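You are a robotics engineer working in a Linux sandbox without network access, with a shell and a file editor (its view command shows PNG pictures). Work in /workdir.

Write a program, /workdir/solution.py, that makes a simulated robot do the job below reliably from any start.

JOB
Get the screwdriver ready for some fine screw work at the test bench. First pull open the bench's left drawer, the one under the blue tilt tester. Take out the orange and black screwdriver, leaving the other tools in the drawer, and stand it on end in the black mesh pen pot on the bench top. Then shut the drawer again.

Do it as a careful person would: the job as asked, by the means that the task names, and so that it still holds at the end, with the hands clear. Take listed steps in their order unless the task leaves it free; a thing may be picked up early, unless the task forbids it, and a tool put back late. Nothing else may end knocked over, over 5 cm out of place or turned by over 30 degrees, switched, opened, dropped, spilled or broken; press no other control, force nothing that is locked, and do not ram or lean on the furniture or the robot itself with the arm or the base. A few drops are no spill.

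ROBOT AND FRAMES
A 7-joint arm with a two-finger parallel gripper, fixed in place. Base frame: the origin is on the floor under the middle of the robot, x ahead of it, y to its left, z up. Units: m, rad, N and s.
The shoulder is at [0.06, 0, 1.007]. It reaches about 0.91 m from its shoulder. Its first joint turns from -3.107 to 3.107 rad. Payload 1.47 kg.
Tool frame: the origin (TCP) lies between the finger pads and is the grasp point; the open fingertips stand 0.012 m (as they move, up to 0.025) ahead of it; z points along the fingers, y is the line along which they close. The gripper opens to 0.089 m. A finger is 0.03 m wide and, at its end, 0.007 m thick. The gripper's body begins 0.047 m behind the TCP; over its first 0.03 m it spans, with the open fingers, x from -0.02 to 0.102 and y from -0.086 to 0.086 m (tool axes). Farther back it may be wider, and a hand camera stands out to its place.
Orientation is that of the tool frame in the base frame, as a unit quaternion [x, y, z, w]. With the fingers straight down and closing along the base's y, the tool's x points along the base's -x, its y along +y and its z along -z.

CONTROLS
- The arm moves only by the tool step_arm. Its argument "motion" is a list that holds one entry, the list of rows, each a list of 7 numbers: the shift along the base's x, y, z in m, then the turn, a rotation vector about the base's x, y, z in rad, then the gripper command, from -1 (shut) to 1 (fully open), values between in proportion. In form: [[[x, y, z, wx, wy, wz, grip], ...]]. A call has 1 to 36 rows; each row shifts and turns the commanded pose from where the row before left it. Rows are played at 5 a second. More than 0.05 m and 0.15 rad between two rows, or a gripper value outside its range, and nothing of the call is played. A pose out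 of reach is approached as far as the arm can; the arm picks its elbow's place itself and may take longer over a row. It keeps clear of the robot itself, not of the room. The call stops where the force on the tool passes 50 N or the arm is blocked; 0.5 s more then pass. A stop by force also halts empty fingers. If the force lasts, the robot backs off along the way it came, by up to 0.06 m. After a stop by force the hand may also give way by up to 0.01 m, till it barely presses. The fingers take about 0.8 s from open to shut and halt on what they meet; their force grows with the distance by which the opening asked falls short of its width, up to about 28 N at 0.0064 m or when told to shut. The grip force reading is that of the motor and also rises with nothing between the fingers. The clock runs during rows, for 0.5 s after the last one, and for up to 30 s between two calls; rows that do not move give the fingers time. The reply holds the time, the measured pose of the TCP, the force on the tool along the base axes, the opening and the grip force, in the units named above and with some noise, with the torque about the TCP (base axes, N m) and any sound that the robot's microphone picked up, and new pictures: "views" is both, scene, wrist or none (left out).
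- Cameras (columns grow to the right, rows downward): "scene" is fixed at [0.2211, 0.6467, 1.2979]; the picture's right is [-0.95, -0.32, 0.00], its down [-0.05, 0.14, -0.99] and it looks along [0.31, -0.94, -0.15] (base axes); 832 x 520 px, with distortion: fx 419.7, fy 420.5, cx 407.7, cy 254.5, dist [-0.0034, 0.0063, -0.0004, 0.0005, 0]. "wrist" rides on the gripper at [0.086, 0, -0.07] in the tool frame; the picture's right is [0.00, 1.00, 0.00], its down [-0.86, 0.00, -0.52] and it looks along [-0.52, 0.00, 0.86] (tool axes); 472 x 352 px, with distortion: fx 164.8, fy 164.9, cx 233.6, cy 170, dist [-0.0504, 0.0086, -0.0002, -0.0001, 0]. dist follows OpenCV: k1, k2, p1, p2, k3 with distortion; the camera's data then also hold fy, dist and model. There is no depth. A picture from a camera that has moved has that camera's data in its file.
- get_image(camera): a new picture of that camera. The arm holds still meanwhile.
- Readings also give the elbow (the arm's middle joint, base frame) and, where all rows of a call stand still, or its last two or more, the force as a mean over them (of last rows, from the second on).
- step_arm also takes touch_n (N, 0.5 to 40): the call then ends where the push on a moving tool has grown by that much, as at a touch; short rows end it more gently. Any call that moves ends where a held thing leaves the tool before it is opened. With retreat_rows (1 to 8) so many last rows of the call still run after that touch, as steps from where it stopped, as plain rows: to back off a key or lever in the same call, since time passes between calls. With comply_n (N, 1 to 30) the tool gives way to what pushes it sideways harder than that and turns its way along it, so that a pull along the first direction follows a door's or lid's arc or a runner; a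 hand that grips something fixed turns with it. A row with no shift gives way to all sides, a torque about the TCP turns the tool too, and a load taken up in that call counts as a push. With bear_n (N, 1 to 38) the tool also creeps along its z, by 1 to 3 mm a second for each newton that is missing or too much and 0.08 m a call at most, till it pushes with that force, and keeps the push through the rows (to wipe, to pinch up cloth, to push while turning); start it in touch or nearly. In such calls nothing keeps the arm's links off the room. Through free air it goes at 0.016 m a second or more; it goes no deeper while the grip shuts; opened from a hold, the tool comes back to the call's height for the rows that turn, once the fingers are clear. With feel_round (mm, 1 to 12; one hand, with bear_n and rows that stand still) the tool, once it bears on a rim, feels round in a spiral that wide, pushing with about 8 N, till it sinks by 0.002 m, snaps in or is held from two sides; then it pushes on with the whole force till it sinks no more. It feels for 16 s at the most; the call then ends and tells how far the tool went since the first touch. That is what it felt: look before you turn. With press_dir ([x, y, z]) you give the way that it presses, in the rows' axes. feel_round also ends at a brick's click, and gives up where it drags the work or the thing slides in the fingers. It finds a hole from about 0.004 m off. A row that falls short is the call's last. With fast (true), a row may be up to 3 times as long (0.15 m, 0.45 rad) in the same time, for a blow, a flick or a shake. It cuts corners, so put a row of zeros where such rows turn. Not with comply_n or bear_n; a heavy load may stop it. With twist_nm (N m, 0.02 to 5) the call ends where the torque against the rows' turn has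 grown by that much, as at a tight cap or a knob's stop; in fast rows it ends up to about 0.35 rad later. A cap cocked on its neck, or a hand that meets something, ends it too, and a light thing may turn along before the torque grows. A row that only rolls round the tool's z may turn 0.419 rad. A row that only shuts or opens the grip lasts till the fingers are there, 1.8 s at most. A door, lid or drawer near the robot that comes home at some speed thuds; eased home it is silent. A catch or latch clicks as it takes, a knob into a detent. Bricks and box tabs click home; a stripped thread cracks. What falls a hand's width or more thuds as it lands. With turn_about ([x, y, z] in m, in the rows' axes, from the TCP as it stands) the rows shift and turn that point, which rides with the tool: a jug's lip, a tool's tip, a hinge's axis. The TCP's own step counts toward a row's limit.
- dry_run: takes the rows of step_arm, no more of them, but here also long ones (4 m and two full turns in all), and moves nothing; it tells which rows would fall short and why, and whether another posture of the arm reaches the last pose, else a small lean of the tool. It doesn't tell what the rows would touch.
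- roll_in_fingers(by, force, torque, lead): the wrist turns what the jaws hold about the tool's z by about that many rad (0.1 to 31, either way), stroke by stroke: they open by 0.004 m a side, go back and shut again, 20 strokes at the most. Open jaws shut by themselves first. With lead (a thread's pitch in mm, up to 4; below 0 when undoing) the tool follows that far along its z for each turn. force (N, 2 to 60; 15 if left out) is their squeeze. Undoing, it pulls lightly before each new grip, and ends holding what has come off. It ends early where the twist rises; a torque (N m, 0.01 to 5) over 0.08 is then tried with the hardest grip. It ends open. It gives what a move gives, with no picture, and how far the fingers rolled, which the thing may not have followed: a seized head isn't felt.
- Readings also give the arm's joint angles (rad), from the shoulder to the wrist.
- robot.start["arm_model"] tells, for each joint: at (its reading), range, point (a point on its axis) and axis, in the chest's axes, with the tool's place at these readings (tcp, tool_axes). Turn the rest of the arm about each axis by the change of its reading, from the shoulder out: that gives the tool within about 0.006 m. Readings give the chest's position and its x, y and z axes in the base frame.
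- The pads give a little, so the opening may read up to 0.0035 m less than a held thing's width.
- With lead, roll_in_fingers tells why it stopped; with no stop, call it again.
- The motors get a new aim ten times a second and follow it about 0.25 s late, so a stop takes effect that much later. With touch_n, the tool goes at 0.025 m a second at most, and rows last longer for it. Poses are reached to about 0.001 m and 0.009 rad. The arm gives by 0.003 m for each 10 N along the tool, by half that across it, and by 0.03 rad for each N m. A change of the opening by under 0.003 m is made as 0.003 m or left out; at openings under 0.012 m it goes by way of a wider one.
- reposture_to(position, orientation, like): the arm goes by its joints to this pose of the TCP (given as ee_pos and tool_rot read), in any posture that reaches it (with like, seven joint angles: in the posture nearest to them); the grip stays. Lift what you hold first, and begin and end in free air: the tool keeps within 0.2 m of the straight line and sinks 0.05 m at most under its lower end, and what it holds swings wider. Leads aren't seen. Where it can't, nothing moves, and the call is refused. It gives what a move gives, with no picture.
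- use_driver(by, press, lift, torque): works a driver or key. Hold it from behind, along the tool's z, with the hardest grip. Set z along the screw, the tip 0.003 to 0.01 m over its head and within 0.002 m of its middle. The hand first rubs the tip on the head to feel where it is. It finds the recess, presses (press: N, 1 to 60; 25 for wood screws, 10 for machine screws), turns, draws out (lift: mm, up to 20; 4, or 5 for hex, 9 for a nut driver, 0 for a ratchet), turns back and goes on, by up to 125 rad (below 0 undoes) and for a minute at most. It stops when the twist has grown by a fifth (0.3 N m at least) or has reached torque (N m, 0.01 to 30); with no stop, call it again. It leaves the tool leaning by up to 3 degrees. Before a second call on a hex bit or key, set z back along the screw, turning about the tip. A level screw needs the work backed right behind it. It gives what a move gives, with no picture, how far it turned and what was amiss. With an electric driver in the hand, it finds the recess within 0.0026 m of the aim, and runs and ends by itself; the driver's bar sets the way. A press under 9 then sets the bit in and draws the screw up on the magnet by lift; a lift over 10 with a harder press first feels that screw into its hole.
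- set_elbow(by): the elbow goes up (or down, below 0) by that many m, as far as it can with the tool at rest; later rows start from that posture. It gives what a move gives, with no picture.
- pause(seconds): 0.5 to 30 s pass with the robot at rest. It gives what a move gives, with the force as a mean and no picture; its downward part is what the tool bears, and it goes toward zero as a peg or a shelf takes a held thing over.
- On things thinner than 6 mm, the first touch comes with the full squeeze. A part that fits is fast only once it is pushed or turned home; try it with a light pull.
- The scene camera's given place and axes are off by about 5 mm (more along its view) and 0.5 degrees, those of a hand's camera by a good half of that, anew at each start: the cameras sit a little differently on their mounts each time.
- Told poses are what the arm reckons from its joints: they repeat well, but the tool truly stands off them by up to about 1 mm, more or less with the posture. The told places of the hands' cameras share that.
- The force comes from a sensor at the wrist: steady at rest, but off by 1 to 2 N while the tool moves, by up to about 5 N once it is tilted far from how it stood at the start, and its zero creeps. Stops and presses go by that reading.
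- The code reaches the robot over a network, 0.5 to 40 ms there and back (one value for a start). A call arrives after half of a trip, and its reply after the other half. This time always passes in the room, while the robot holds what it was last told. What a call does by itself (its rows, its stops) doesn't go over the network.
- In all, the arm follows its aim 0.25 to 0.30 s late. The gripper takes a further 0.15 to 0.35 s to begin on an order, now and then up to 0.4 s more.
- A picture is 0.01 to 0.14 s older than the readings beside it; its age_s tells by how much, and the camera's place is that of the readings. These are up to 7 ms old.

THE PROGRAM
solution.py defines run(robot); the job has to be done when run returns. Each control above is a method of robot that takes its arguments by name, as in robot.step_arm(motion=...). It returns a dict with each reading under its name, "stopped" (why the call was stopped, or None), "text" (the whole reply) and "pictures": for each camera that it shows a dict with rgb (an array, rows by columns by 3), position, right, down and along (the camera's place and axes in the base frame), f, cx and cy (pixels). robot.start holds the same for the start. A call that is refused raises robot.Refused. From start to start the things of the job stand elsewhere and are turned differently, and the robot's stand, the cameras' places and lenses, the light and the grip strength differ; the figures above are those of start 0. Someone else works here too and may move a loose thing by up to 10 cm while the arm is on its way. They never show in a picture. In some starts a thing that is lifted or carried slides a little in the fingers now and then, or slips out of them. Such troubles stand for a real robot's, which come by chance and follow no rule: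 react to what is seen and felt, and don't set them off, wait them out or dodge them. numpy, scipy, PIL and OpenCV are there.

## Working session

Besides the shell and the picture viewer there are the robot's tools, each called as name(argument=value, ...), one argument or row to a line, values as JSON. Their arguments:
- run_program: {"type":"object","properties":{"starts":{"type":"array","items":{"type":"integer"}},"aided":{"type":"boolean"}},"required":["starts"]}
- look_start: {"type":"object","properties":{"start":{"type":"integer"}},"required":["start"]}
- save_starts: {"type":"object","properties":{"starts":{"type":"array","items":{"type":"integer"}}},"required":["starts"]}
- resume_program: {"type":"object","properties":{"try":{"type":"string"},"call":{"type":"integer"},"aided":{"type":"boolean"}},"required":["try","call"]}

Start 0 reads:
t: 0.0
ee_pos: [0.3138, -0.0656, 1.2689]
tool_rot: [-0.001, 1.0, -0.001, -0.001]
contact_force: [0.0, 0.0, 0.0]
wrist_torque: [0.0, 0.0, 0.0]
width: 0.0888
finger_force: 0.1
joint angles: [-1.965, -0.866, 0.555, 1.491, 0.592, 2.34, 1.995]
elbow: [0.16, 0.1689, 1.2311]
chest position: [-0.0001, 0.0, 1.0069]
chest axes: [[1.0, 0.0, 0.0], [0.0, 1.0, 0.0], [0.0, 0.0, 1.0]]
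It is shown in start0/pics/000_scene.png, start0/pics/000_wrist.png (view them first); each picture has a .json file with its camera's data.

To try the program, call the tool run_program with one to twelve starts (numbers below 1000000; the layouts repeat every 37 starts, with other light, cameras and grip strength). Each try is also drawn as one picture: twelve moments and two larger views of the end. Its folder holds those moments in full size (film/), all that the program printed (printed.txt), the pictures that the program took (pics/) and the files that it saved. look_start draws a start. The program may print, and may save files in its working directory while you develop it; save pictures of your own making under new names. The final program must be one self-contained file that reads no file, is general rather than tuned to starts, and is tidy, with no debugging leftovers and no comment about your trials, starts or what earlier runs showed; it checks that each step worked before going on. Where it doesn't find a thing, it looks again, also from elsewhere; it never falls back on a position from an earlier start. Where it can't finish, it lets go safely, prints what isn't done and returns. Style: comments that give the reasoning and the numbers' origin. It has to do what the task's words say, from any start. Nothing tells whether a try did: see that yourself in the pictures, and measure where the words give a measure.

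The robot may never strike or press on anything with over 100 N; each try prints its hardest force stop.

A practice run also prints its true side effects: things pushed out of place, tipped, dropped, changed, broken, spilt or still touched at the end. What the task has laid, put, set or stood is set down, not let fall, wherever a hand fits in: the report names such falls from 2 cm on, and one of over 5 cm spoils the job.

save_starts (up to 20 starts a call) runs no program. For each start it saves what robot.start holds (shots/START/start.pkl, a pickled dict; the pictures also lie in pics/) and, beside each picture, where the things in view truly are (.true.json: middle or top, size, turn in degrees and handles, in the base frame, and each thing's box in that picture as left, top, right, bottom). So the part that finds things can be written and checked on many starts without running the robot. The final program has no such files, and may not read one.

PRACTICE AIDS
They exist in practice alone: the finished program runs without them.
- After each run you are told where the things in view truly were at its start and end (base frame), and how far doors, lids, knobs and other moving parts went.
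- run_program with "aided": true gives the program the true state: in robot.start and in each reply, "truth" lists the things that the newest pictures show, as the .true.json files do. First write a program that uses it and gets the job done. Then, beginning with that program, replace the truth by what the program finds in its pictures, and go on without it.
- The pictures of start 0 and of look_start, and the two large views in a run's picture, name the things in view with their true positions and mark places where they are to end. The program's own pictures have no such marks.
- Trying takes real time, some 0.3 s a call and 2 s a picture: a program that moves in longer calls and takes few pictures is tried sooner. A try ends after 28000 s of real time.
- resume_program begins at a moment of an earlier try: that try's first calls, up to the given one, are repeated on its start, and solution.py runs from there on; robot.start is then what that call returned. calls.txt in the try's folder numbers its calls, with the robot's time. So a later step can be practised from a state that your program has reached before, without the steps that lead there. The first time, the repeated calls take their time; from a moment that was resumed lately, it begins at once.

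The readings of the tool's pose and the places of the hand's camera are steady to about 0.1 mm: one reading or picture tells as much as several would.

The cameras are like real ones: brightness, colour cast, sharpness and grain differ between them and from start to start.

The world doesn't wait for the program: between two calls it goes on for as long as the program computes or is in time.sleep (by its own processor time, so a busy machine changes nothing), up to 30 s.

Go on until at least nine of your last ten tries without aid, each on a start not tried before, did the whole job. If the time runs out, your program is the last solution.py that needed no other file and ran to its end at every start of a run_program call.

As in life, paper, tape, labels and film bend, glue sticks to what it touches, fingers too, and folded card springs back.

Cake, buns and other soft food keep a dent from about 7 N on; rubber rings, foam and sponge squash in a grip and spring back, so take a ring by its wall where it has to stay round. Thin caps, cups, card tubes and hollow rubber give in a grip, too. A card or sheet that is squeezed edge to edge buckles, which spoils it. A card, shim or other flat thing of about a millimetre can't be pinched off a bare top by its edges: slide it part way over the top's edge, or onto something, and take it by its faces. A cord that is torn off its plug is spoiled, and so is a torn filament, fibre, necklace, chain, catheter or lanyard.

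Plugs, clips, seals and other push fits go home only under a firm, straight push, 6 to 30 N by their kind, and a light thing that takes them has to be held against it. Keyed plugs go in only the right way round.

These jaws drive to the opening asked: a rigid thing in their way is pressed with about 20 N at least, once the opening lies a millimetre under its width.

```bash
cd /workdir; ls -laR . | head -50; cat start0/pics/*.json; nproc; free -g; python3 -c "import cv2, scipy, numpy; print(cv2.__version__, scipy.__version__, numpy.__version__)"; pip list 2>/dev/null
```

```text
.:
total 16
drwxr-xr-x  4 agent agent 4096 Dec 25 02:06 .
drwxr-xr-x 22 root  root  4096 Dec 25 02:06 ..
drwxr-xr-x  2 agent agent 4096 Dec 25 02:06 pics
drwxr-xr-x  3 agent agent 4096 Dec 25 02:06 start0

./pics:
total 8
drwxr-xr-x 2 agent agent 4096 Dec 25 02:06 .
drwxr-xr-x 4 agent agent 4096 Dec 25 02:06 ..

./start0:
total 12
drwxr-xr-x 3 agent agent 4096 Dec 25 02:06 .
drwxr-xr-x 4 agent agent 4096 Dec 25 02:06 ..
drwxr-xr-x 2 agent agent 4096 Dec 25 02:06 pics

./start0/pics:
total 740
drwxr-xr-x 2 agent agent   4096 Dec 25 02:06 .
drwxr-xr-x 3 agent agent   4096 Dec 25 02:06 ..
-rw-r--r-- 1 agent agent    276 Jan  1  1970 000_scene.json
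-rw-r--r-- 1 agent agent 502580 Jan  1  1970 000_scene.png
-rw-r--r-- 1 agent agent    275 Jan  1  1970 000_wrist.json
-rw-r--r-- 1 agent agent 237298 Jan  1  1970 000_wrist.png
{"position": [0.2211, 0.6467, 1.2979], "right": [-0.9482, -0.3177, 0.0], "down": [-0.047, 0.1401, -0.989], "along": [0.3142, -0.9378, -0.1478], "f": 419.7, "cx": 407.7, "cy": 254.5, "fy": 420.5, "dist": [-0.0034, 0.0063, -0.0004, 0.0005, 0], "model": "radial", "age_s": 0.093}{"position": [0.2284, -0.0648, 1.3386], "right": [0.0003, 1.0, -0.0014], "down": [0.856, 0.0005, 0.5171], "along": [0.5171, -0.0014, -0.856], "f": 164.8, "cx": 233.6, "cy": 170.0, "fy": 164.9, "dist": [-0.0504, 0.0086, -0.0002, -0.0001, 0], "model": "radial", "age_s": 0.085}2
               total        used        free      shared  buff/cache   available
Mem:               3           0           3           0           0           3
Swap:              0           0           0
4.12.0 1.16.1 2.3.5
```

View /workdir/start0/pics/000_scene.png

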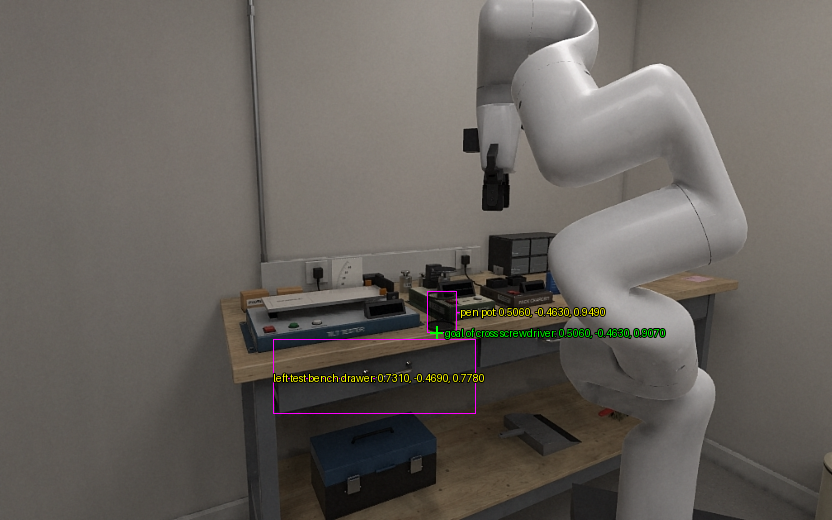

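View /workdir/start0/pics/000_wrist.png

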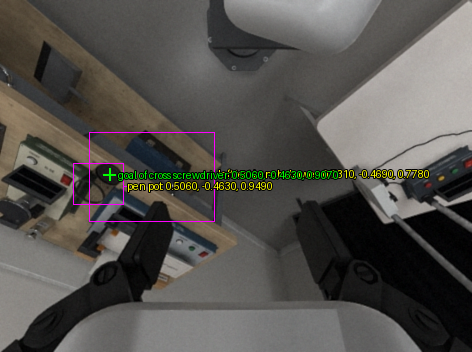

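save_starts(
  starts=[0,1,2,3,4,5,6,7,8,9,10,11,12,13,14,15,16,17,18,19],
)

```text
shots/0: start.pkl, pics/000_scene.true.json, pics/000_wrist.true.json
shots/1: start.pkl, pics/000_scene.true.json, pics/000_wrist.true.json
shots/2: start.pkl, pics/000_scene.true.json, pics/000_wrist.true.json
shots/3: start.pkl, pics/000_scene.true.json, pics/000_wrist.true.json
shots/4: start.pkl, pics/000_scene.true.json, pics/000_wrist.true.json
shots/5: start.pkl, pics/000_scene.true.json, pics/000_wrist.true.json
shots/6: start.pkl, pics/000_scene.true.json, pics/000_wrist.true.json
shots/7: start.pkl, pics/000_scene.true.json, pics/000_wrist.true.json
shots/8: start.pkl, pics/000_scene.true.json, pics/000_wrist.true.json
shots/9: start.pkl, pics/000_scene.true.json, pics/000_wrist.true.json
shots/10: start.pkl, pics/000_scene.true.json, pics/000_wrist.true.json
shots/11: start.pkl, pics/000_scene.true.json, pics/000_wrist.true.json
shots/12: start.pkl, pics/000_scene.true.json, pics/000_wrist.true.json
shots/13: start.pkl, pics/000_scene.true.json, pics/000_wrist.true.json
shots/14: start.pkl, pics/000_scene.true.json, pics/000_wrist.true.json
shots/15: start.pkl, pics/000_scene.true.json, pics/000_wrist.true.json
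shots/16: start.pkl, pics/000_scene.true.json, pics/000_wrist.true.json
shots/17: start.pkl, pics/000_scene.true.json, pics/000_wrist.true.json
shots/18: start.pkl, pics/000_scene.true.json, pics/000_wrist.true.json
shots/19: start.pkl, pics/000_scene.true.json, pics/000_wrist.true.json
```

```bash
cd /workdir; ls -R shots/0; cat shots/0/pics/*.true.json; python3 -c "
import pickle,pprint
s=pickle.load(open('shots/0/start.pkl','rb'))
for k,v in s.items():
    if k=='pictures':
        for c,d in v.items():
            print(c,{a:(b if a!='rgb' else b.shape) for a,b in d.items()})
    else: print(k, repr(v))
"
```

```text
shots/0:
pics
start.pkl

shots/0/pics:
000_scene.json
000_scene.png
000_scene.true.json
000_wrist.json
000_wrist.png
000_wrist.true.json
{"time_s": 0.0, "things": [{"name": "left test bench drawer", "centre": [0.731, -0.469, 0.778], "handles": [[0.602, -0.34, 0.798]], "moves": "slides", "axis": [-0.71, 0.71, 0.0], "now": 0.0, "shut_open": [0.0, 0.415], "box": [273, 339, 475, 413]}, {"name": "pen pot", "centre": [0.506, -0.463, 0.949], "size": [0.08, 0.08, 0.098], "yaw": -45.0, "tilt": 0, "foot_top_z": [0.9, 0.998], "box": [427, 291, 456, 332]}]}{"time_s": 0.0, "things": [{"name": "left test bench drawer", "centre": [0.731, -0.469, 0.778], "handles": [[0.602, -0.34, 0.798]], "moves": "slides", "axis": [-0.71, 0.71, 0.0], "now": 0.0, "shut_open": [0.0, 0.415], "box": [89, 132, 214, 221]}, {"name": "pen pot", "centre": [0.506, -0.463, 0.949], "size": [0.08, 0.08, 0.098], "yaw": -45.0, "tilt": 0, "foot_top_z": [0.9, 0.998], "box": [73, 163, 123, 204]}]}stopped None
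text 't: 0.0\nee_pos: [0.3138, -0.0656, 1.2689]\ntool_rot: [-0.001, 1.0, -0.001, -0.001]\ncontact_force: [0.0, 0.0, 0.0]\nwrist_torque: [0.0, 0.0, 0.0]\nwidth: 0.0888\nfinger_force: 0.1\njoint angles: [-1.965, -0.866, 0.555, 1.491, 0.592, 2.34, 1.995]\nelbow: [0.16, 0.1689, 1.2311]\nchest position: [-0.0001, 0.0, 1.0069]\nchest axes: [[1.0, 0.0, 0.0], [0.0, 1.0, 0.0], [0.0, 0.0, 1.0]]'
t 0.0
ee_pos [0.3138, -0.0656, 1.2689]
tool_rot [-0.001, 1.0, -0.001, -0.001]
contact_force [0.0, 0.0, 0.0]
wrist_torque [0.0, 0.0, 0.0]
width 0.0888
finger_force 0.1
joint angles [-1.965, -0.866, 0.555, 1.491, 0.592, 2.34, 1.995]
elbow [0.16, 0.1689, 1.2311]
chest position [-0.0001, 0.0, 1.0069]
chest axes [[1.0, 0.0, 0.0], [0.0, 1.0, 0.0], [0.0, 0.0, 1.0]]
scene {'position': array([0.2211, 0.6467, 1.2979]), 'right': array([-0.9482, -0.3177,  0.    ]), 'down': array([-0.047 ,  0.1401, -0.989 ]), 'along': array([ 0.3142, -0.9378, -0.1478]), 'f': 419.7, 'cx': 407.7, 'cy': 254.5, 'fy': 420.5, 'dist': array([-0.0034,  0.0063, -0.0004,  0.0005,  0.    ]), 'model': 'radial', 'age_s': 0.093, 'rgb': (520, 832, 3)}
wrist {'position': array([ 0.2284, -0.0648,  1.3386]), 'right': array([ 3.0e-04,  1.0e+00, -1.4e-03]), 'down': array([8.560e-01, 5.000e-04, 5.171e-01]), 'along': array([ 0.5171, -0.0014, -0.856 ]), 'f': 164.8, 'cx': 233.6, 'cy': 170.0, 'fy': 164.9, 'dist': array([-0.0504,  0.0086, -0.0002, -0.0001,  0.    ]), 'model': 'radial', 'age_s': 0.085, 'rgb': (352, 472, 3)}
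arm_model {'at': [-1.96454, -0.86621, 0.55432, 1.49086, 0.59132, 2.34101, 1.99509], 'range': [[-3.05433, 3.05433], [-2.02458, 2.05949], [-3.05433, 3.05433], [-0.05236, 3.15905], [-3.05433, 3.05433], [-1.65806, 3.10669], [-3.05433, 3.05433]], 'point': [[0.06, 0.0, 0.0], [0.06, 0.0, 0.0], [0.1456, 0.2062, 0.1898], [0.1601, 0.1689, 0.2238], [0.2828, 0.0043, 0.5087], [0.2828, 0.0043, 0.5087], [0.3141, -0.0651, 0.4118]], 'axis': [[0.0, 0.0, 1.0], [0.9235, -0.3836, 0.0], [0.2923, 0.7036, 0.6477], [0.916, -0.0113, -0.4011], [0.2973, -0.6521, 0.6974], [0.9106, 0.4132, -0.0019], [-0.0011, -0.0022, -1.0]], 'slides': [False, False, False, False, False, False, False], 'tcp': [0.3139, -0.0655, 0.262], 'tool_axes': [[-1.0, -0.0017, 0.0011], [-0.0017, 1.0, -0.0022], [-0.0011, -0.0022, -1.0]]}
```

save_starts(
  starts=[20,21,22,23,24,25,26,27,28,29,30,31,32,33,34,35,36],
)

```text
shots/20: start.pkl, pics/000_scene.true.json, pics/000_wrist.true.json
shots/21: start.pkl, pics/000_scene.true.json, pics/000_wrist.true.json
shots/22: start.pkl, pics/000_scene.true.json, pics/000_wrist.true.json
shots/23: start.pkl, pics/000_scene.true.json, pics/000_wrist.true.json
shots/24: start.pkl, pics/000_scene.true.json, pics/000_wrist.true.json
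shots/25: start.pkl, pics/000_scene.true.json, pics/000_wrist.true.json
shots/26: start.pkl, pics/000_scene.true.json, pics/000_wrist.true.json
shots/27: start.pkl, pics/000_scene.true.json, pics/000_wrist.true.json
shots/28: start.pkl, pics/000_scene.true.json, pics/000_wrist.true.json
shots/29: start.pkl, pics/000_scene.true.json, pics/000_wrist.true.json
shots/30: start.pkl, pics/000_scene.true.json, pics/000_wrist.true.json
shots/31: start.pkl, pics/000_scene.true.json, pics/000_wrist.true.json
shots/32: start.pkl, pics/000_scene.true.json, pics/000_wrist.true.json
shots/33: start.pkl, pics/000_scene.true.json, pics/000_wrist.true.json
shots/34: start.pkl, pics/000_scene.true.json, pics/000_wrist.true.json
shots/35: start.pkl, pics/000_scene.true.json, pics/000_wrist.true.json
shots/36: start.pkl, pics/000_scene.true.json, pics/000_wrist.true.json
```

```bash
cd /workdir; cat > tab.py <<'E'
import pickle,json,numpy as np,glob,os
for i in sorted(int(x) for x in os.listdir('shots')):
    s=pickle.load(open(f'shots/{i}/start.pkl','rb'))
    th={}
    for c in('scene','wrist'):
        for t in json.load(open(f'shots/{i}/pics/000_{c}.true.json'))['things']:
            th.setdefault(t['name'],t).setdefault('seen',[]).append(c[0])
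    d=th.get('left test bench drawer');p=th.get('pen pot')
    o=f"{i} ee{s['ee_pos']} ch{s['chest position'][2]} cam{np.round(s['scene']['position'],2)} "
    if d:
        a=np.array(d['axis']);o+=f"H{d['handles'][0]} ax{np.degrees(np.arctan2(a[1],a[0])):.0f} {d['shut_open'][1]} {d['now']} {d['seen']}"
    if p:
        o+=f" P{p['centre']} {p['size']} {p['seen']}"
        if d:
            r=np.array(p['centre'])-d['handles'][0]; l=np.cross([0,0,1],a)
            o+=f" rel {r@a:.3f} {r@l:.3f}"
    print(o,[k for k in th if k not in('left test bench drawer','pen pot')])
E
python3 tab.py
```

```text
Traceback (most recent call last):
  File "/workdir/tab.py", line 9, in <module>
    o=f"{i} ee{s['ee_pos']} ch{s['chest position'][2]} cam{np.round(s['scene']['position'],2)} "
                                                                    ~^^^^^^^^^
KeyError: 'scene'
```

```bash
cd /workdir; sed -i "s/s\['scene'\]/s['pictures']['scene']/" tab.py; python3 tab.py
```

```text
0 ee[0.3138, -0.0656, 1.2689] ch1.0069 cam[0.22 0.65 1.3 ] H[0.602, -0.34, 0.798] ax135 0.415 0.0 ['s', 'w'] P[0.506, -0.463, 0.949] [0.08, 0.08, 0.098] ['s', 'w'] rel -0.019 0.155 []
1 ee[0.03, -0.3186, 1.2698] ch1.0071 cam[0.4  0.5  1.46] H[0.185, -0.666, 0.798] ax90 0.415 0.0 ['s', 'w'] P[0.03, -0.685, 0.949] [0.08, 0.08, 0.098] ['s', 'w'] rel -0.019 0.155 []
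2 ee[0.1212, -0.2967, 1.3051] ch1.007 cam[0.4  0.5  1.46] H[0.135, -0.716, 0.798] ax90 0.415 0.0 ['s', 'w'] P[-0.02, -0.735, 0.949] [0.08, 0.08, 0.098] ['s', 'w'] rel -0.019 0.155 []
3 ee[0.2762, -0.1626, 1.3058] ch1.0072 cam[0.4  0.65 1.3 ] H[0.185, -0.666, 0.798] ax90 0.415 0.0 ['s', 'w'] P[0.03, -0.685, 0.949] [0.08, 0.08, 0.098] ['s', 'w'] rel -0.019 0.155 []
4 ee[0.2315, -0.3553, 1.2093] ch1.0069 cam[0.4  0.5  1.46] H[0.235, -0.666, 0.798] ax90 0.415 0.0 ['s', 'w'] P[0.08, -0.685, 0.949] [0.08, 0.08, 0.098] ['s', 'w'] rel -0.019 0.155 []
5 ee[0.3289, -0.2124, 1.2504] ch1.0071 cam[0.4  0.65 1.3 ] H[0.185, -0.716, 0.798] ax90 0.415 0.0 ['s', 'w'] P[0.03, -0.735, 0.949] [0.08, 0.08, 0.098] ['s', 'w'] rel -0.019 0.155 []
6 ee[0.177, -0.2673, 1.3024] ch1.0072 cam[0.22 0.5  1.46] H[0.185, -0.666, 0.798] ax90 0.415 0.0 ['s', 'w'] P[0.03, -0.685, 0.949] [0.08, 0.08, 0.098] ['s', 'w'] rel -0.019 0.155 []
7 ee[0.3891, 0.045, 1.2402] ch1.0071 cam[0.05 0.5  1.3 ] H[0.531, -0.41, 0.798] ax135 0.415 0.0 ['s', 'w'] P[0.435, -0.534, 0.949] [0.08, 0.08, 0.098] ['s', 'w'] rel -0.020 0.156 []
8 ee[0.3513, -0.2511, 1.2157] ch1.007 cam[0.4  0.65 1.46] H[0.235, -0.616, 0.798] ax90 0.415 0.0 ['s', 'w'] P[0.084, -0.644, 0.949] [0.08, 0.08, 0.098] ['s', 'w'] rel -0.028 0.151 []
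9 ee[0.2703, -0.2834, 1.2316] ch1.0068 cam[0.22 0.65 1.3 ] H[0.531, -0.34, 0.798] ax135 0.415 0.0 ['s', 'w'] P[0.435, -0.463, 0.949] [0.08, 0.08, 0.098] ['s', 'w'] rel -0.019 0.155 ['gauge power switch']
10 ee[0.3522, -0.2997, 1.1885] ch1.007 cam[0.4  0.65 1.3 ] H[0.185, -0.666, 0.798] ax90 0.415 0.0 ['s', 'w'] P[0.03, -0.685, 0.949] [0.08, 0.08, 0.098] ['s', 'w'] rel -0.019 0.155 []
11 ee[0.2036, -0.2933, 1.2325] ch1.007 cam[0.4 0.5 1.3] H[0.235, -0.616, 0.798] ax90 0.415 0.0 ['s', 'w'] P[0.08, -0.635, 0.949] [0.08, 0.08, 0.098] ['s', 'w'] rel -0.019 0.155 []
12 ee[0.355, -0.1656, 1.2265] ch1.0069 cam[0.22 0.5  1.46] H[0.235, -0.716, 0.798] ax90 0.415 0.0 ['s', 'w'] P[0.08, -0.735, 0.949] [0.08, 0.08, 0.098] ['s', 'w'] rel -0.019 0.155 []
13 ee[0.4079, -0.1679, 1.2201] ch1.007 cam[0.4  0.65 1.3 ] H[0.235, -0.616, 0.798] ax90 0.415 0.0 ['s', 'w'] P[0.08, -0.635, 0.949] [0.08, 0.08, 0.098] ['s', 'w'] rel -0.019 0.155 []
14 ee[0.2891, -0.139, 1.2812] ch1.0068 cam[ 0.05 -0.5   1.3 ] H[0.616, 0.135, 0.798] ax180 0.415 0.0 ['s', 'w'] P[0.635, -0.02, 0.949] [0.08, 0.08, 0.098] ['s', 'w'] rel -0.019 0.155 []
15 ee[0.0371, -0.3899, 1.2247] ch1.007 cam[ 0.22 -0.5   1.46] H[0.185, -0.666, 0.798] ax90 0.415 0.0 ['s', 'w'] P[0.03, -0.685, 0.949] [0.08, 0.08, 0.098] ['s', 'w'] rel -0.019 0.155 []
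16 ee[0.1361, -0.3467, 1.2569] ch1.007 cam[ 0.4  -0.5   1.46] H[0.185, -0.716, 0.798] ax90 0.415 0.0 ['s', 'w'] P[0.03, -0.735, 0.949] [0.08, 0.08, 0.098] ['s', 'w'] rel -0.019 0.155 []
17 ee[0.2133, -0.2391, 1.3145] ch1.0068 cam[0.05 0.65 1.3 ] H[0.637, -0.375, 0.798] ax135 0.415 0.0 ['s', 'w'] P[0.541, -0.498, 0.949] [0.08, 0.08, 0.098] ['s', 'w'] rel -0.019 0.155 []
18 ee[0.3819, -0.0882, 1.2428] ch1.0068 cam[ 0.05 -0.5   1.46] H[0.531, -0.34, 0.798] ax135 0.415 0.0 ['s', 'w'] P[0.435, -0.463, 0.949] [0.08, 0.08, 0.098] ['s', 'w'] rel -0.019 0.155 []
19 ee[0.2178, -0.2354, 1.2661] ch1.007 cam[0.22 0.65 1.3 ] H[0.602, -0.34, 0.798] ax135 0.415 0.0 ['s', 'w'] P[0.521, -0.458, 0.951] [0.08, 0.08, 0.098] ['s', 'w'] rel -0.026 0.141 []
20 ee[-0.0512, -0.3163, 1.2604] ch1.0071 cam[ 0.4  -0.5   1.46] H[0.235, -0.716, 0.798] ax90 0.415 0.0 ['s', 'w'] P[0.08, -0.735, 0.949] [0.08, 0.08, 0.098] ['s', 'w'] rel -0.019 0.155 []
21 ee[0.2809, -0.1533, 1.2964] ch1.007 cam[0.4 0.5 1.3] H[0.185, -0.716, 0.798] ax90 0.415 0.0 ['s', 'w'] P[0.03, -0.735, 0.949] [0.08, 0.08, 0.098] ['s', 'w'] rel -0.019 0.155 []
22 ee[0.0659, -0.3139, 1.2896] ch1.007 cam[0.4  0.5  1.46] H[0.135, -0.666, 0.798] ax90 0.415 0.0 ['s', 'w'] P[-0.02, -0.685, 0.949] [0.08, 0.08, 0.098] ['s', 'w'] rel -0.019 0.155 []
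23 ee[0.3633, -0.1466, 1.2677] ch1.0072 cam[0.4 0.5 1.3] H[0.185, -0.616, 0.798] ax90 0.415 0.0 ['s', 'w'] P[0.03, -0.635, 0.949] [0.08, 0.08, 0.098] ['s', 'w'] rel -0.019 0.155 []
24 ee[0.3073, -0.1928, 1.2345] ch1.0071 cam[0.4 0.5 1.3] H[0.185, -0.716, 0.798] ax90 0.415 0.0 ['s', 'w'] P[0.03, -0.735, 0.949] [0.08, 0.08, 0.098] ['s', 'w'] rel -0.019 0.155 []
25 ee[-0.0873, -0.3558, 1.2274] ch1.0071 cam[ 0.4 -0.5  1.3] H[0.185, -0.666, 0.798] ax90 0.415 0.0 ['s', 'w'] P[0.043, -0.693, 0.951] [0.08, 0.08, 0.098] ['s', 'w'] rel -0.027 0.142 []
26 ee[0.2563, -0.3024, 1.189] ch1.007 cam[0.4  0.65 1.3 ] H[0.235, -0.666, 0.798] ax90 0.415 0.0 ['s', 'w'] P[0.08, -0.685, 0.949] [0.08, 0.08, 0.098] ['s', 'w'] rel -0.019 0.155 []
27 ee[0.044, -0.3173, 1.2476] ch1.0071 cam[0.4  0.5  1.46] H[0.185, -0.616, 0.798] ax90 0.415 0.0 ['s', 'w'] P[0.03, -0.635, 0.949] [0.08, 0.08, 0.098] ['s', 'w'] rel -0.019 0.155 []
28 ee[-0.0746, -0.3114, 1.286] ch1.007 cam[ 0.4  -0.5   1.46] H[0.185, -0.716, 0.798] ax90 0.415 0.0 ['s', 'w'] P[0.03, -0.735, 0.949] [0.08, 0.08, 0.098] ['s', 'w'] rel -0.019 0.155 []
29 ee[-0.1344, -0.2911, 1.2316] ch1.0069 cam[ 0.4  -0.5   1.46] H[0.185, -0.666, 0.798] ax90 0.415 0.0 ['s', 'w'] P[0.03, -0.685, 0.949] [0.08, 0.08, 0.098] ['s', 'w'] rel -0.019 0.155 []
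30 ee[0.273, -0.1672, 1.3136] ch1.0069 cam[0.4  0.65 1.3 ] H[0.185, -0.666, 0.798] ax90 0.415 0.0 ['s', 'w'] P[0.03, -0.685, 0.949] [0.08, 0.08, 0.098] ['s', 'w'] rel -0.019 0.155 []
31 ee[-0.0948, -0.3054, 1.2282] ch1.007 cam[ 0.4  -0.5   1.46] H[0.135, -0.716, 0.798] ax90 0.415 0.0 ['s', 'w'] P[-0.02, -0.735, 0.949] [0.08, 0.08, 0.098] ['s', 'w'] rel -0.019 0.155 []
32 ee[0.1246, -0.2951, 1.2741] ch1.0071 cam[0.4  0.5  1.46] H[0.185, -0.716, 0.798] ax90 0.415 0.0 ['s', 'w'] P[0.03, -0.735, 0.949] [0.08, 0.08, 0.098] ['s', 'w'] rel -0.019 0.155 []
33 ee[0.2803, -0.1559, 1.2943] ch1.0071 cam[0.4  0.65 1.46] H[0.135, -0.666, 0.798] ax90 0.415 0.0 ['s', 'w'] P[-0.02, -0.685, 0.949] [0.08, 0.08, 0.098] ['s', 'w'] rel -0.019 0.155 []
34 ee[0.1074, -0.3019, 1.2648] ch1.0068 cam[0.4 0.5 1.3] H[0.235, -0.666, 0.798] ax90 0.415 0.0 ['s', 'w'] P[0.08, -0.685, 0.949] [0.08, 0.08, 0.098] ['s', 'w'] rel -0.019 0.155 []
35 ee[0.3224, -0.2226, 1.2561] ch1.0072 cam[0.4  0.65 1.3 ] H[0.235, -0.666, 0.798] ax90 0.415 0.0 ['s', 'w'] P[0.08, -0.685, 0.949] [0.08, 0.08, 0.098] ['s', 'w'] rel -0.019 0.155 []
36 ee[0.2602, -0.2925, 1.252] ch1.0069 cam[0.4 0.5 1.3] H[0.135, -0.716, 0.798] ax90 0.415 0.0 ['s', 'w'] P[-0.02, -0.735, 0.949] [0.08, 0.08, 0.098] ['s', 'w'] rel -0.019 0.155 []
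```

```bash
cd /workdir; cat > mont.py <<'E'
import sys,cv2,numpy as np
def mont(files,out,cols=3,scale=1.0,labels=None):
    ims=[cv2.imread(f) if isinstance(f,str) else f for f in files]
    ims=[cv2.resize(i,None,fx=scale,fy=scale,interpolation=cv2.INTER_AREA if scale<1 else cv2.INTER_CUBIC) for i in ims]
    h=max(i.shape[0] for i in ims);w=max(i.shape[1] for i in ims)
    rows=(len(ims)+cols-1)//cols
    M=np.zeros((rows*h,cols*w,3),np.uint8)
    for k,i in enumerate(ims):
        if labels: cv2.putText(i,str(labels[k]),(5,18),0,0.55,(0,255,255),1)
        M[k//cols*h:k//cols*h+i.shape[0],k%cols*w:k%cols*w+i.shape[1]]=i
    cv2.imwrite(out,M)
E
mkdir -p v; python3 -c "
from mont import *
ids=[1,2,7,8,14,15,16,18,19,20,25,29]
mont([f'shots/{i}/pics/000_scene.png' for i in ids],'v/a.png',3,0.75,ids)
mont([f'shots/{i}/pics/000_wrist.png' for i in ids],'v/b.png',4,1,ids)
"
```

```text
(no output)
```

View /workdir/v/a.png

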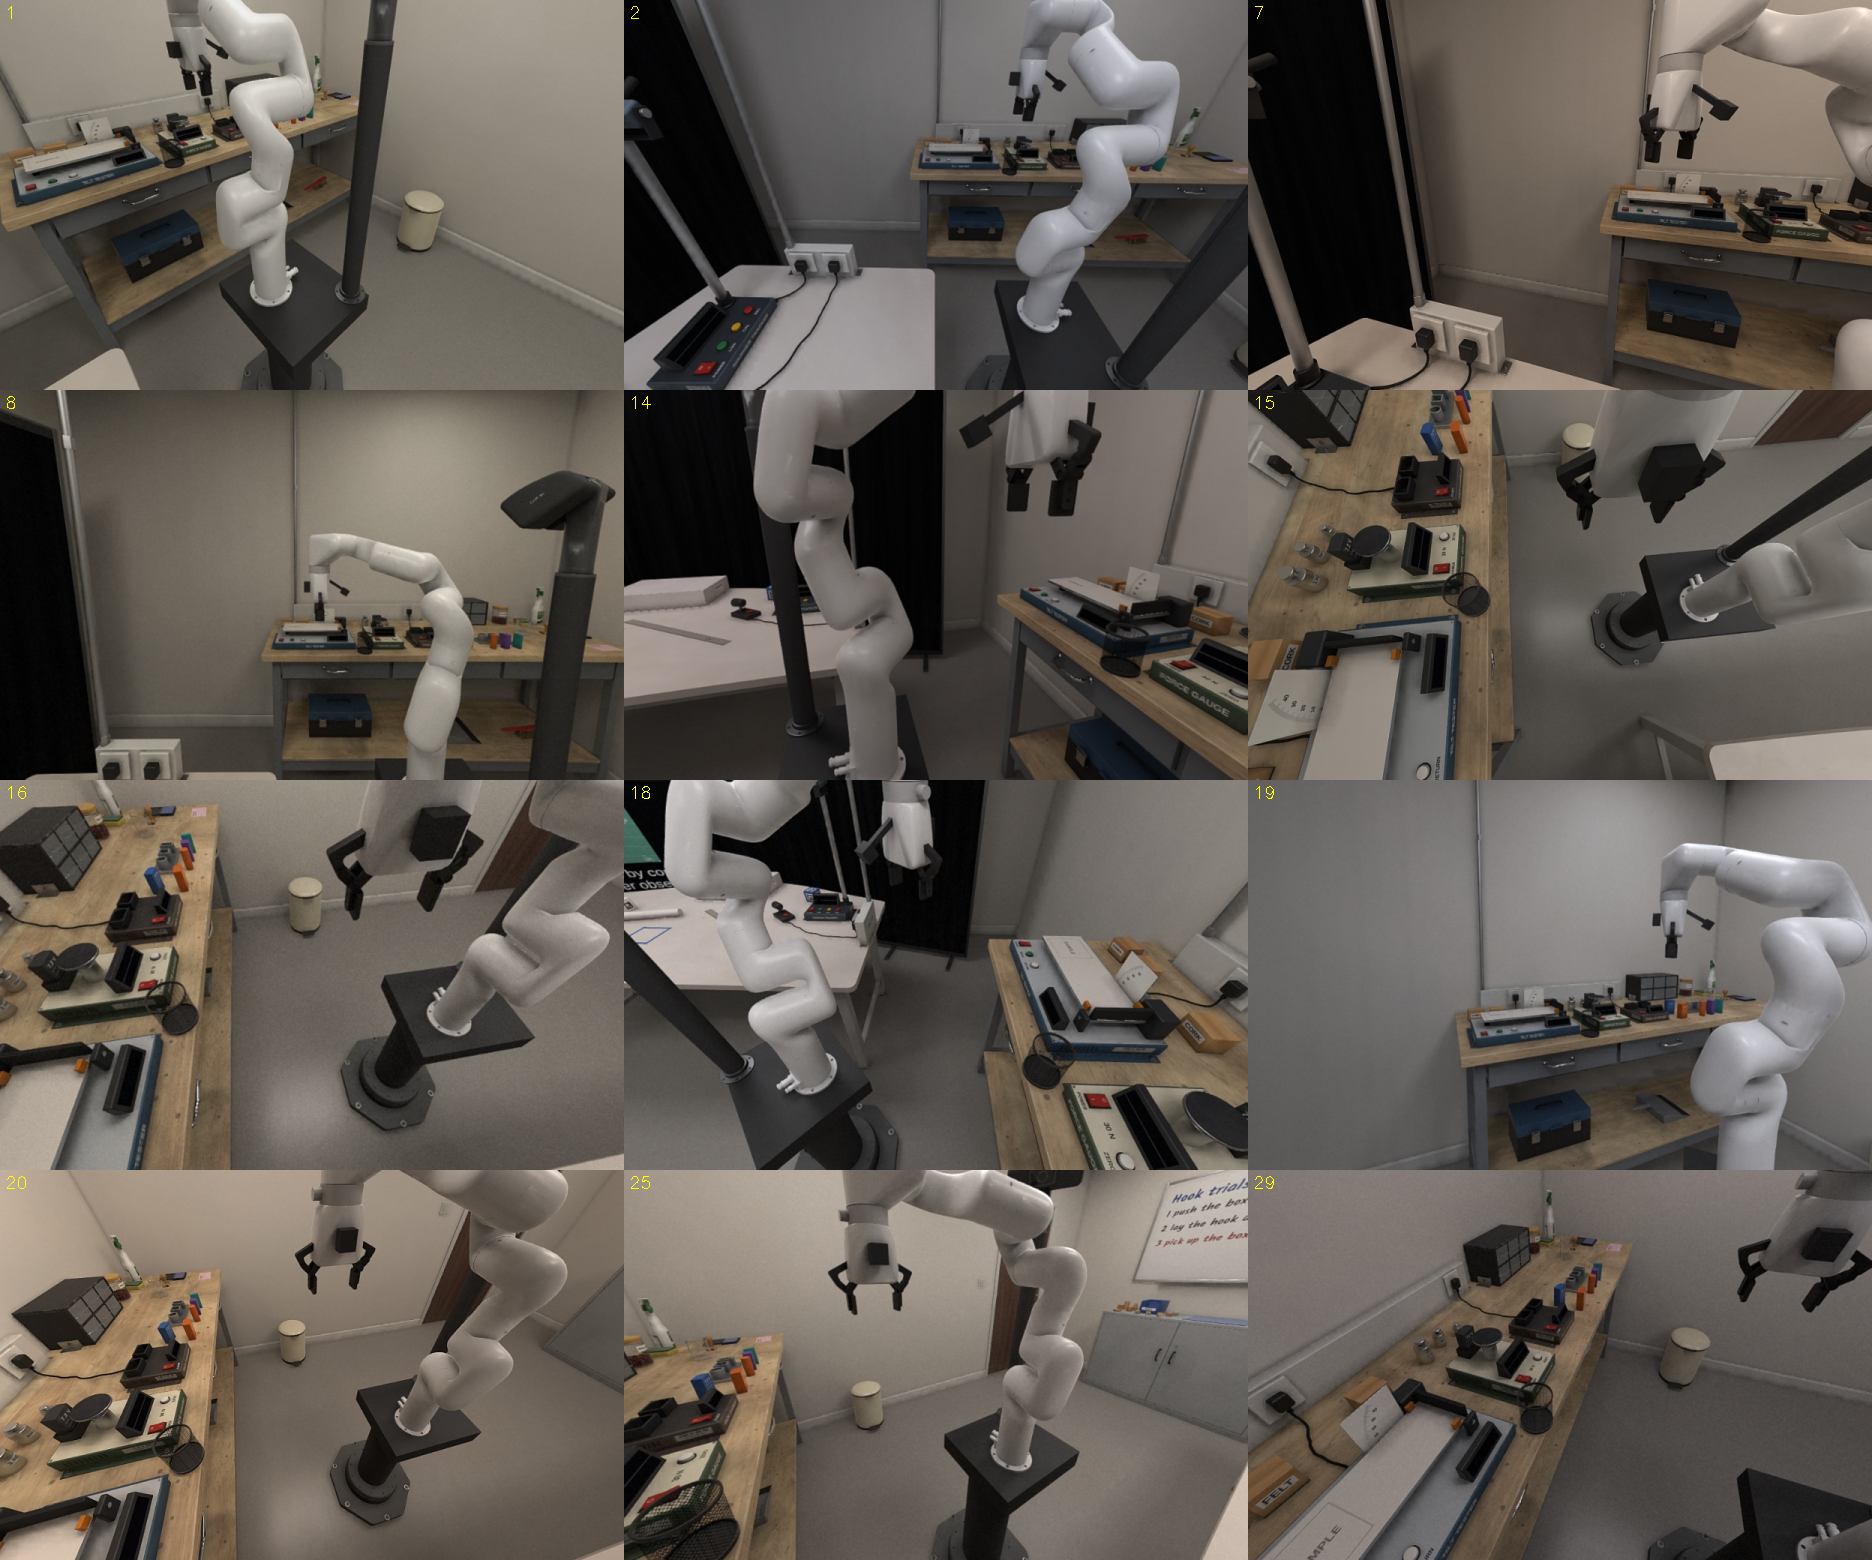

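View /workdir/v/b.png

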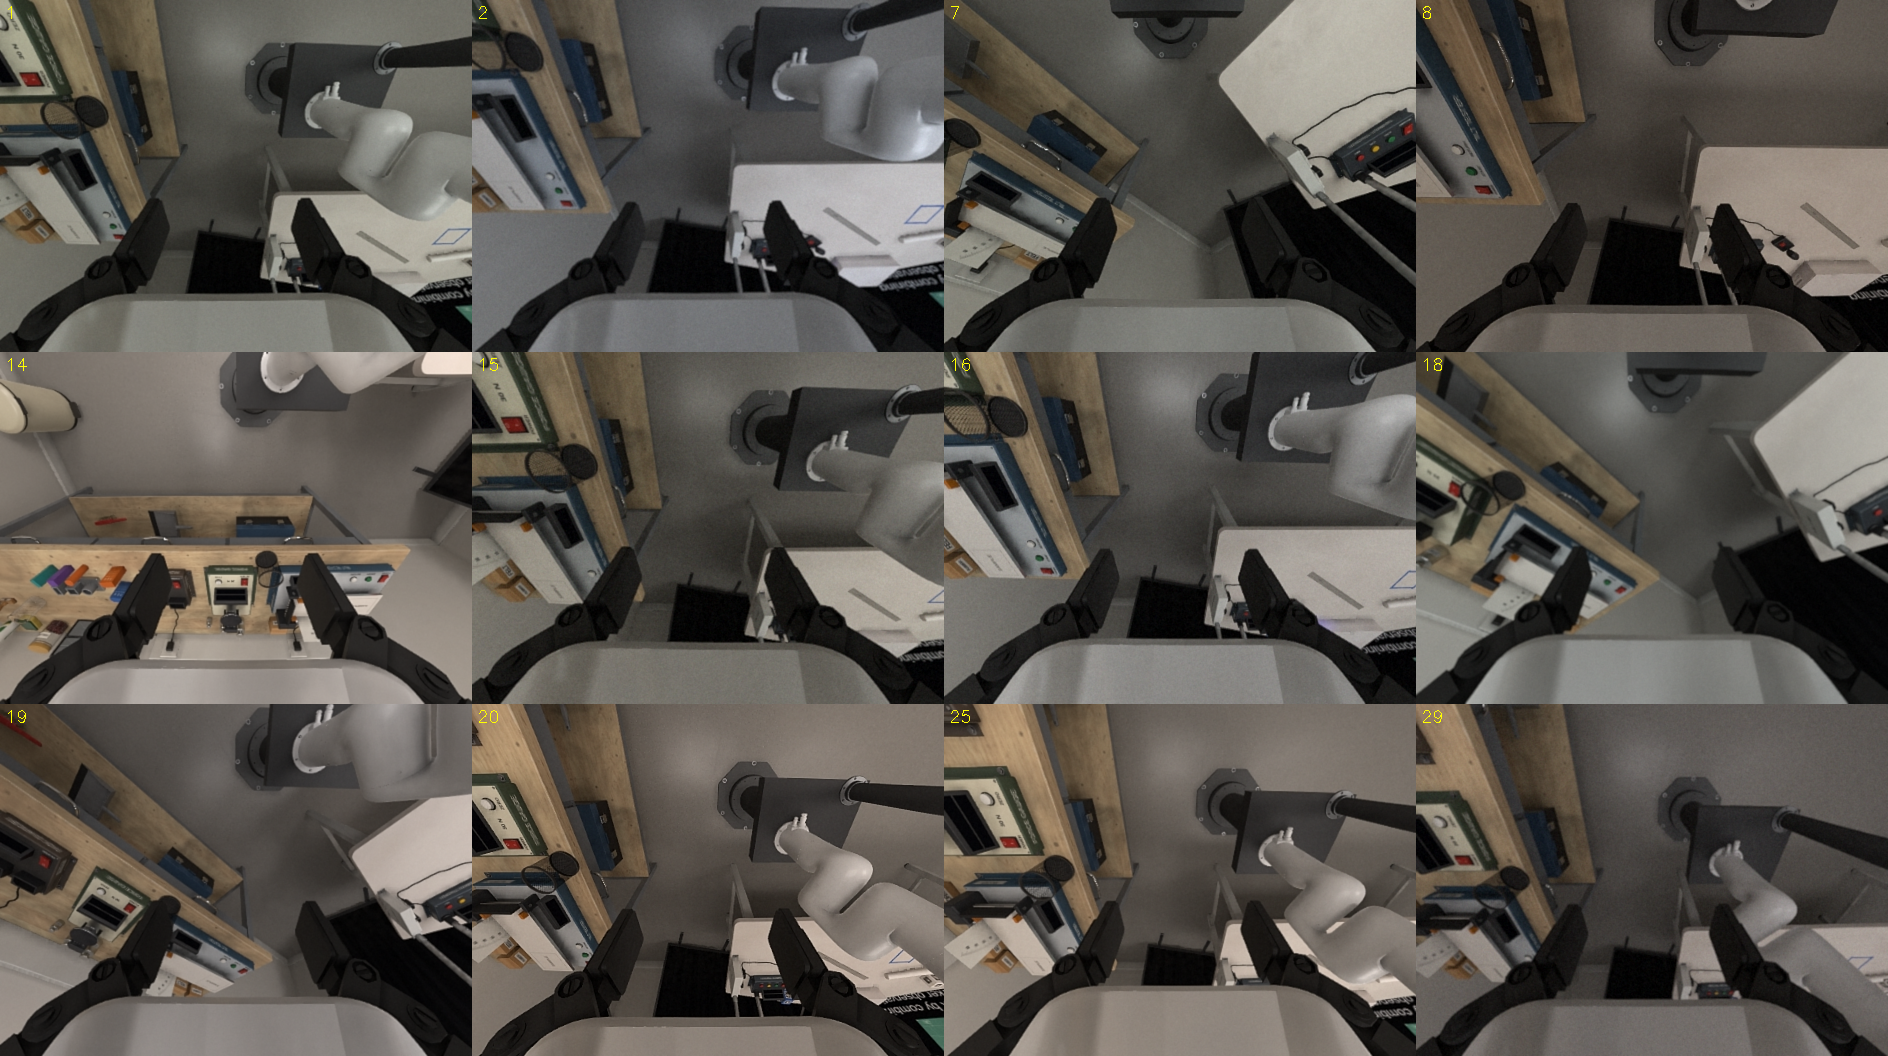

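```bash
cd /workdir; cat > kin.py <<'E'
import numpy as np, pickle
from scipy.spatial.transform import Rotation as Rot
from scipy.optimize import least_squares
class Arm:
    def __init__(s,start):
        m=start['arm_model']; s.at=np.array(m['at']); s.rng=np.array(m['range'])
        c=np.array(start['chest position'])
        s.pt=np.array(m['point'])+c; s.ax=np.array(m['axis']); s.ax/=np.linalg.norm(s.ax,axis=1)[:,None]
        s.tcp=np.array(m['tcp'])+c; s.R=Rot.from_quat(start['tool_rot']).as_matrix()
    def fk(s,q,pts=False):
        R=np.eye(3);t=np.zeros(3);P=[];A=[]
        for i in range(7):
            P.append(R@s.pt[i]+t);A.append(R@s.ax[i])
            Ri=Rot.from_rotvec(s.ax[i]*(q[i]-s.at[i])).as_matrix()
            t=t+R@(s.pt[i]-Ri@s.pt[i]);R=R@Ri
        if pts: return R@s.tcp+t,R@s.R,np.array(P),np.array(A)
        return R@s.tcp+t,R@s.R
    def ik(s,p,R,q0,w=0.01):
        def f(q):
            a,B=s.fk(q)
            return np.r_[a-p,0.3*Rot.from_matrix(B@R.T).as_rotvec(),w*0.1*(q-q0)]
        r=least_squares(f,np.clip(q0,s.rng[:,0]+.01,s.rng[:,1]-.01),bounds=(s.rng[:,0],s.rng[:,1]))
        return r.x,np.linalg.norm(r.fun[:6])
if __name__=='__main__':
    for i in range(37):
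        s=pickle.load(open(f'shots/{i}/start.pkl','rb'));print(i,s['joint angles'],s['tool_rot'])
    A=Arm(s);np.set_printoptions(precision=4,suppress=True)
    print(A.fk(np.zeros(7),True))
E
python3 kin.py
cat > solution.py <<'E'
import numpy as np, json
from scipy.spatial.transform import Rotation as Rot
UP=np.array([0,0,1.])
def unit(v): return np.asarray(v,float)/np.linalg.norm(v)
def frame(z,x):
    z=unit(z);x=unit(x-z*(x@z));return np.c_[x,np.cross(z,x),z]
class Bot:
    def __init__(s,robot):
        s.r=robot;s.last=robot.start;s.g=1
        s.p=np.array(s.last['ee_pos']);s.R=Rot.from_quat(s.last['tool_rot']).as_matrix()
    def go(s,p,R,g=None,views='none',v=0.04,**kw):
        if g is not None:s.g=g
        d=p-s.p;w=Rot.from_matrix(R@s.R.T).as_rotvec()
        n=int(max(1,np.ceil(np.linalg.norm(d)/v),np.ceil(np.linalg.norm(w)/0.14)))
        rows=[list(map(float,np.r_[d/n,w/n,s.g]))]*n
        while rows:
            s.last=s.r.step_arm(motion=[rows[:36]],views=views if len(rows)<=36 else 'none',**kw);rows=rows[36:]
        s.p=np.array(s.last['ee_pos']);s.R=Rot.from_quat(s.last['tool_rot']).as_matrix()
        print('go',np.round(p,3),'err',np.round(s.p-p,4),s.last['text'].replace('\n',' | '))
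        return s.last
def run(robot):
    b=Bot(robot)
    print(robot.start['truth'])
    T=robot.start['truth']
    T=T['things'] if isinstance(T,dict) else T
    d=[t for t in T if 'drawer' in t['name']][0]
    H=np.array(d['handles'][0]);a=unit(d['axis']);l=np.cross(UP,a)
    b.go(H+a*0.22+UP*0.40,frame(-UP,a),views='both')
    b.go(H+a*0.22+UP*0.20,frame(-UP,a),views='both')
    b.go(H+a*0.16+UP*0.05,frame(-UP,a),views='both')
    b.go(H+a*0.10-UP*0.04,frame(-UP-a*0.3,a),views='both')
    b.go(H+a*0.14+UP*0.1,frame(-UP-a,l),views='both')
    b.go(H+a*0.09+UP*0.03,frame(-0.4*UP-a,l),views='both')
E
```

```text
0 [-1.965, -0.866, 0.555, 1.491, 0.592, 2.34, 1.995] [-0.001, 1.0, -0.001, -0.001]
1 [-1.663, -0.293, 0.002, 1.431, -0.002, 2.004, 1.477] [0.0, 1.0, -0.001, -0.001]
2 [-1.258, -0.25, -0.075, 1.258, -0.021, 2.133, 1.799] [0.0, 1.0, 0.0, 0.0]
3 [-0.628, -0.347, -0.009, 1.339, -0.003, 2.149, 2.501] [0.0, 1.0, 0.0, 0.0]
4 [-1.1, -0.175, -0.017, 1.522, -0.002, 1.791, 2.025] [0.001, 1.0, -0.001, 0.001]
5 [-0.581, -0.267, -0.065, 1.475, -0.017, 1.934, 2.492] [0.0, 1.0, 0.0, 0.0]
6 [-1.093, -0.291, -0.042, 1.307, -0.014, 2.128, 2.0] [0.0, 1.0, 0.001, 0.0]
7 [1.564, -0.63, -0.763, 1.518, -0.478, 2.058, -2.47] [0.001, 1.0, 0.0, 0.0]
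8 [-0.572, -0.195, -0.115, 1.522, -0.021, 1.815, 2.45] [0.0, 1.0, 0.001, 0.001]
9 [-0.925, -0.267, -0.005, 1.539, -0.002, 1.873, 2.21] [-0.001, 1.0, 0.001, -0.001]
10 [-0.3, -0.133, -0.442, 1.529, -0.058, 1.735, 2.393] [-0.001, 1.0, 0.001, -0.001]
11 [-1.115, -0.351, 0.0, 1.609, 0.0, 1.883, 2.026] [0.0, 1.0, 0.0, 0.0]
12 [-0.66, -0.328, 0.105, 1.609, 0.035, 1.859, 2.592] [0.001, 1.0, 0.0, 0.0]
13 [-0.789, -0.187, 0.281, 1.489, 0.052, 1.834, 2.642] [0.0, 1.0, 0.001, -0.002]
14 [-0.642, -0.421, 0.054, 1.491, 0.026, 2.072, 2.56] [0.0, 1.0, 0.001, 0.0]
15 [-1.623, -0.159, -0.005, 1.457, 0.0, 1.843, 1.513] [0.001, 1.0, 0.0, 0.0]
16 [-1.358, -0.211, 0.002, 1.401, 0.002, 1.953, 1.787] [0.0, 1.0, 0.0, 0.0]
17 [-0.874, -0.281, -0.08, 1.246, -0.03, 2.175, 2.173] [-0.001, 1.0, -0.001, -0.001]
18 [-1.759, -0.653, 0.775, 1.497, 0.51, 2.082, 2.309] [-0.001, 1.0, 0.0, 0.001]
19 [-0.967, -0.412, -0.009, 1.541, -0.002, 2.012, 2.164] [-0.001, 1.0, 0.001, 0.001]
20 [-1.897, -0.267, -0.009, 1.442, -0.002, 1.967, 1.236] [0.0, 1.0, 0.0, 0.0]
21 [-0.641, -0.377, 0.019, 1.4, 0.009, 2.119, 2.524] [0.0, 1.0, 0.0, 0.0]
22 [-1.553, -0.262, 0.002, 1.332, 0.0, 2.072, 1.59] [0.0, 1.0, 0.0, 0.0]
23 [-0.695, -0.251, 0.178, 1.395, 0.049, 1.993, 2.641] [0.0, 1.0, 0.0, 0.0]
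24 [-0.635, -0.386, -0.017, 1.63, -0.007, 1.897, 2.489] [0.0, 1.0, 0.0, 0.0]
25 [-1.96, -0.173, -0.002, 1.463, -0.002, 1.852, 1.175] [-0.003, 1.0, 0.0, -0.001]
26 [-0.969, -0.314, -0.019, 1.716, -0.007, 1.738, 2.152] [0.0, 1.0, -0.001, 0.0]
27 [-1.613, -0.349, -0.005, 1.557, -0.002, 1.934, 1.524] [0.0, 1.0, 0.0, 0.0]
28 [-1.918, -0.194, -0.047, 1.281, -0.01, 2.051, 1.175] [0.0, 1.0, -0.002, -0.001]
29 [-2.161, -0.279, 0.0, 1.55, 0.0, 1.869, 0.981] [0.0, 1.0, 0.0, 0.0]
30 [-0.607, -0.319, -0.035, 1.283, -0.016, 2.18, 2.491] [-0.002, 1.0, 0.0, -0.002]
31 [-2.042, -0.309, 0.002, 1.587, -0.002, 1.864, 1.101] [0.0, 1.0, 0.001, -0.001]
32 [-1.358, -0.337, 0.002, 1.454, 0.0, 2.026, 1.785] [0.0, 1.0, 0.0, 0.0]
33 [-0.648, -0.379, 0.021, 1.41, 0.007, 2.112, 2.513] [-0.001, 1.0, -0.001, -0.001]
34 [-1.393, -0.351, -0.014, 1.499, -0.005, 1.993, 1.733] [0.0, 1.0, -0.001, 0.0]
35 [-0.546, -0.25, -0.117, 1.438, -0.031, 1.951, 2.471] [0.0, 1.0, 0.0, -0.001]
36 [-0.956, -0.223, -0.01, 1.429, -0.003, 1.936, 2.175] [0.0, 1.0, 0.0, 0.0]
(array([-0.0412, -0.0002,  1.8893]), array([[-1.    , -0.0004,  0.0006],
       [ 0.0004, -1.    ,  0.0001],
       [ 0.0006,  0.0001,  1.    ]]), array([[ 0.06  , -0.0001,  1.0069],
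       [ 0.06  , -0.0001,  1.0069],
       [ 0.06  , -0.0001,  1.2999],
       [ 0.1124, -0.0001,  1.2999],
       [ 0.0349, -0.0001,  1.6424],
       [ 0.0349, -0.0001,  1.6424],
       [-0.0412, -0.0001,  1.7395]]), array([[ 0.    ,  0.    ,  1.    ],
       [ 0.0001,  1.    ,  0.    ],
       [-0.    , -0.    ,  1.    ],
       [ 0.0001,  1.    , -0.    ],
       [-0.0001, -0.    ,  1.    ],
       [ 0.0001,  1.    , -0.    ],
       [-0.    , -0.0001,  1.    ]]))
```

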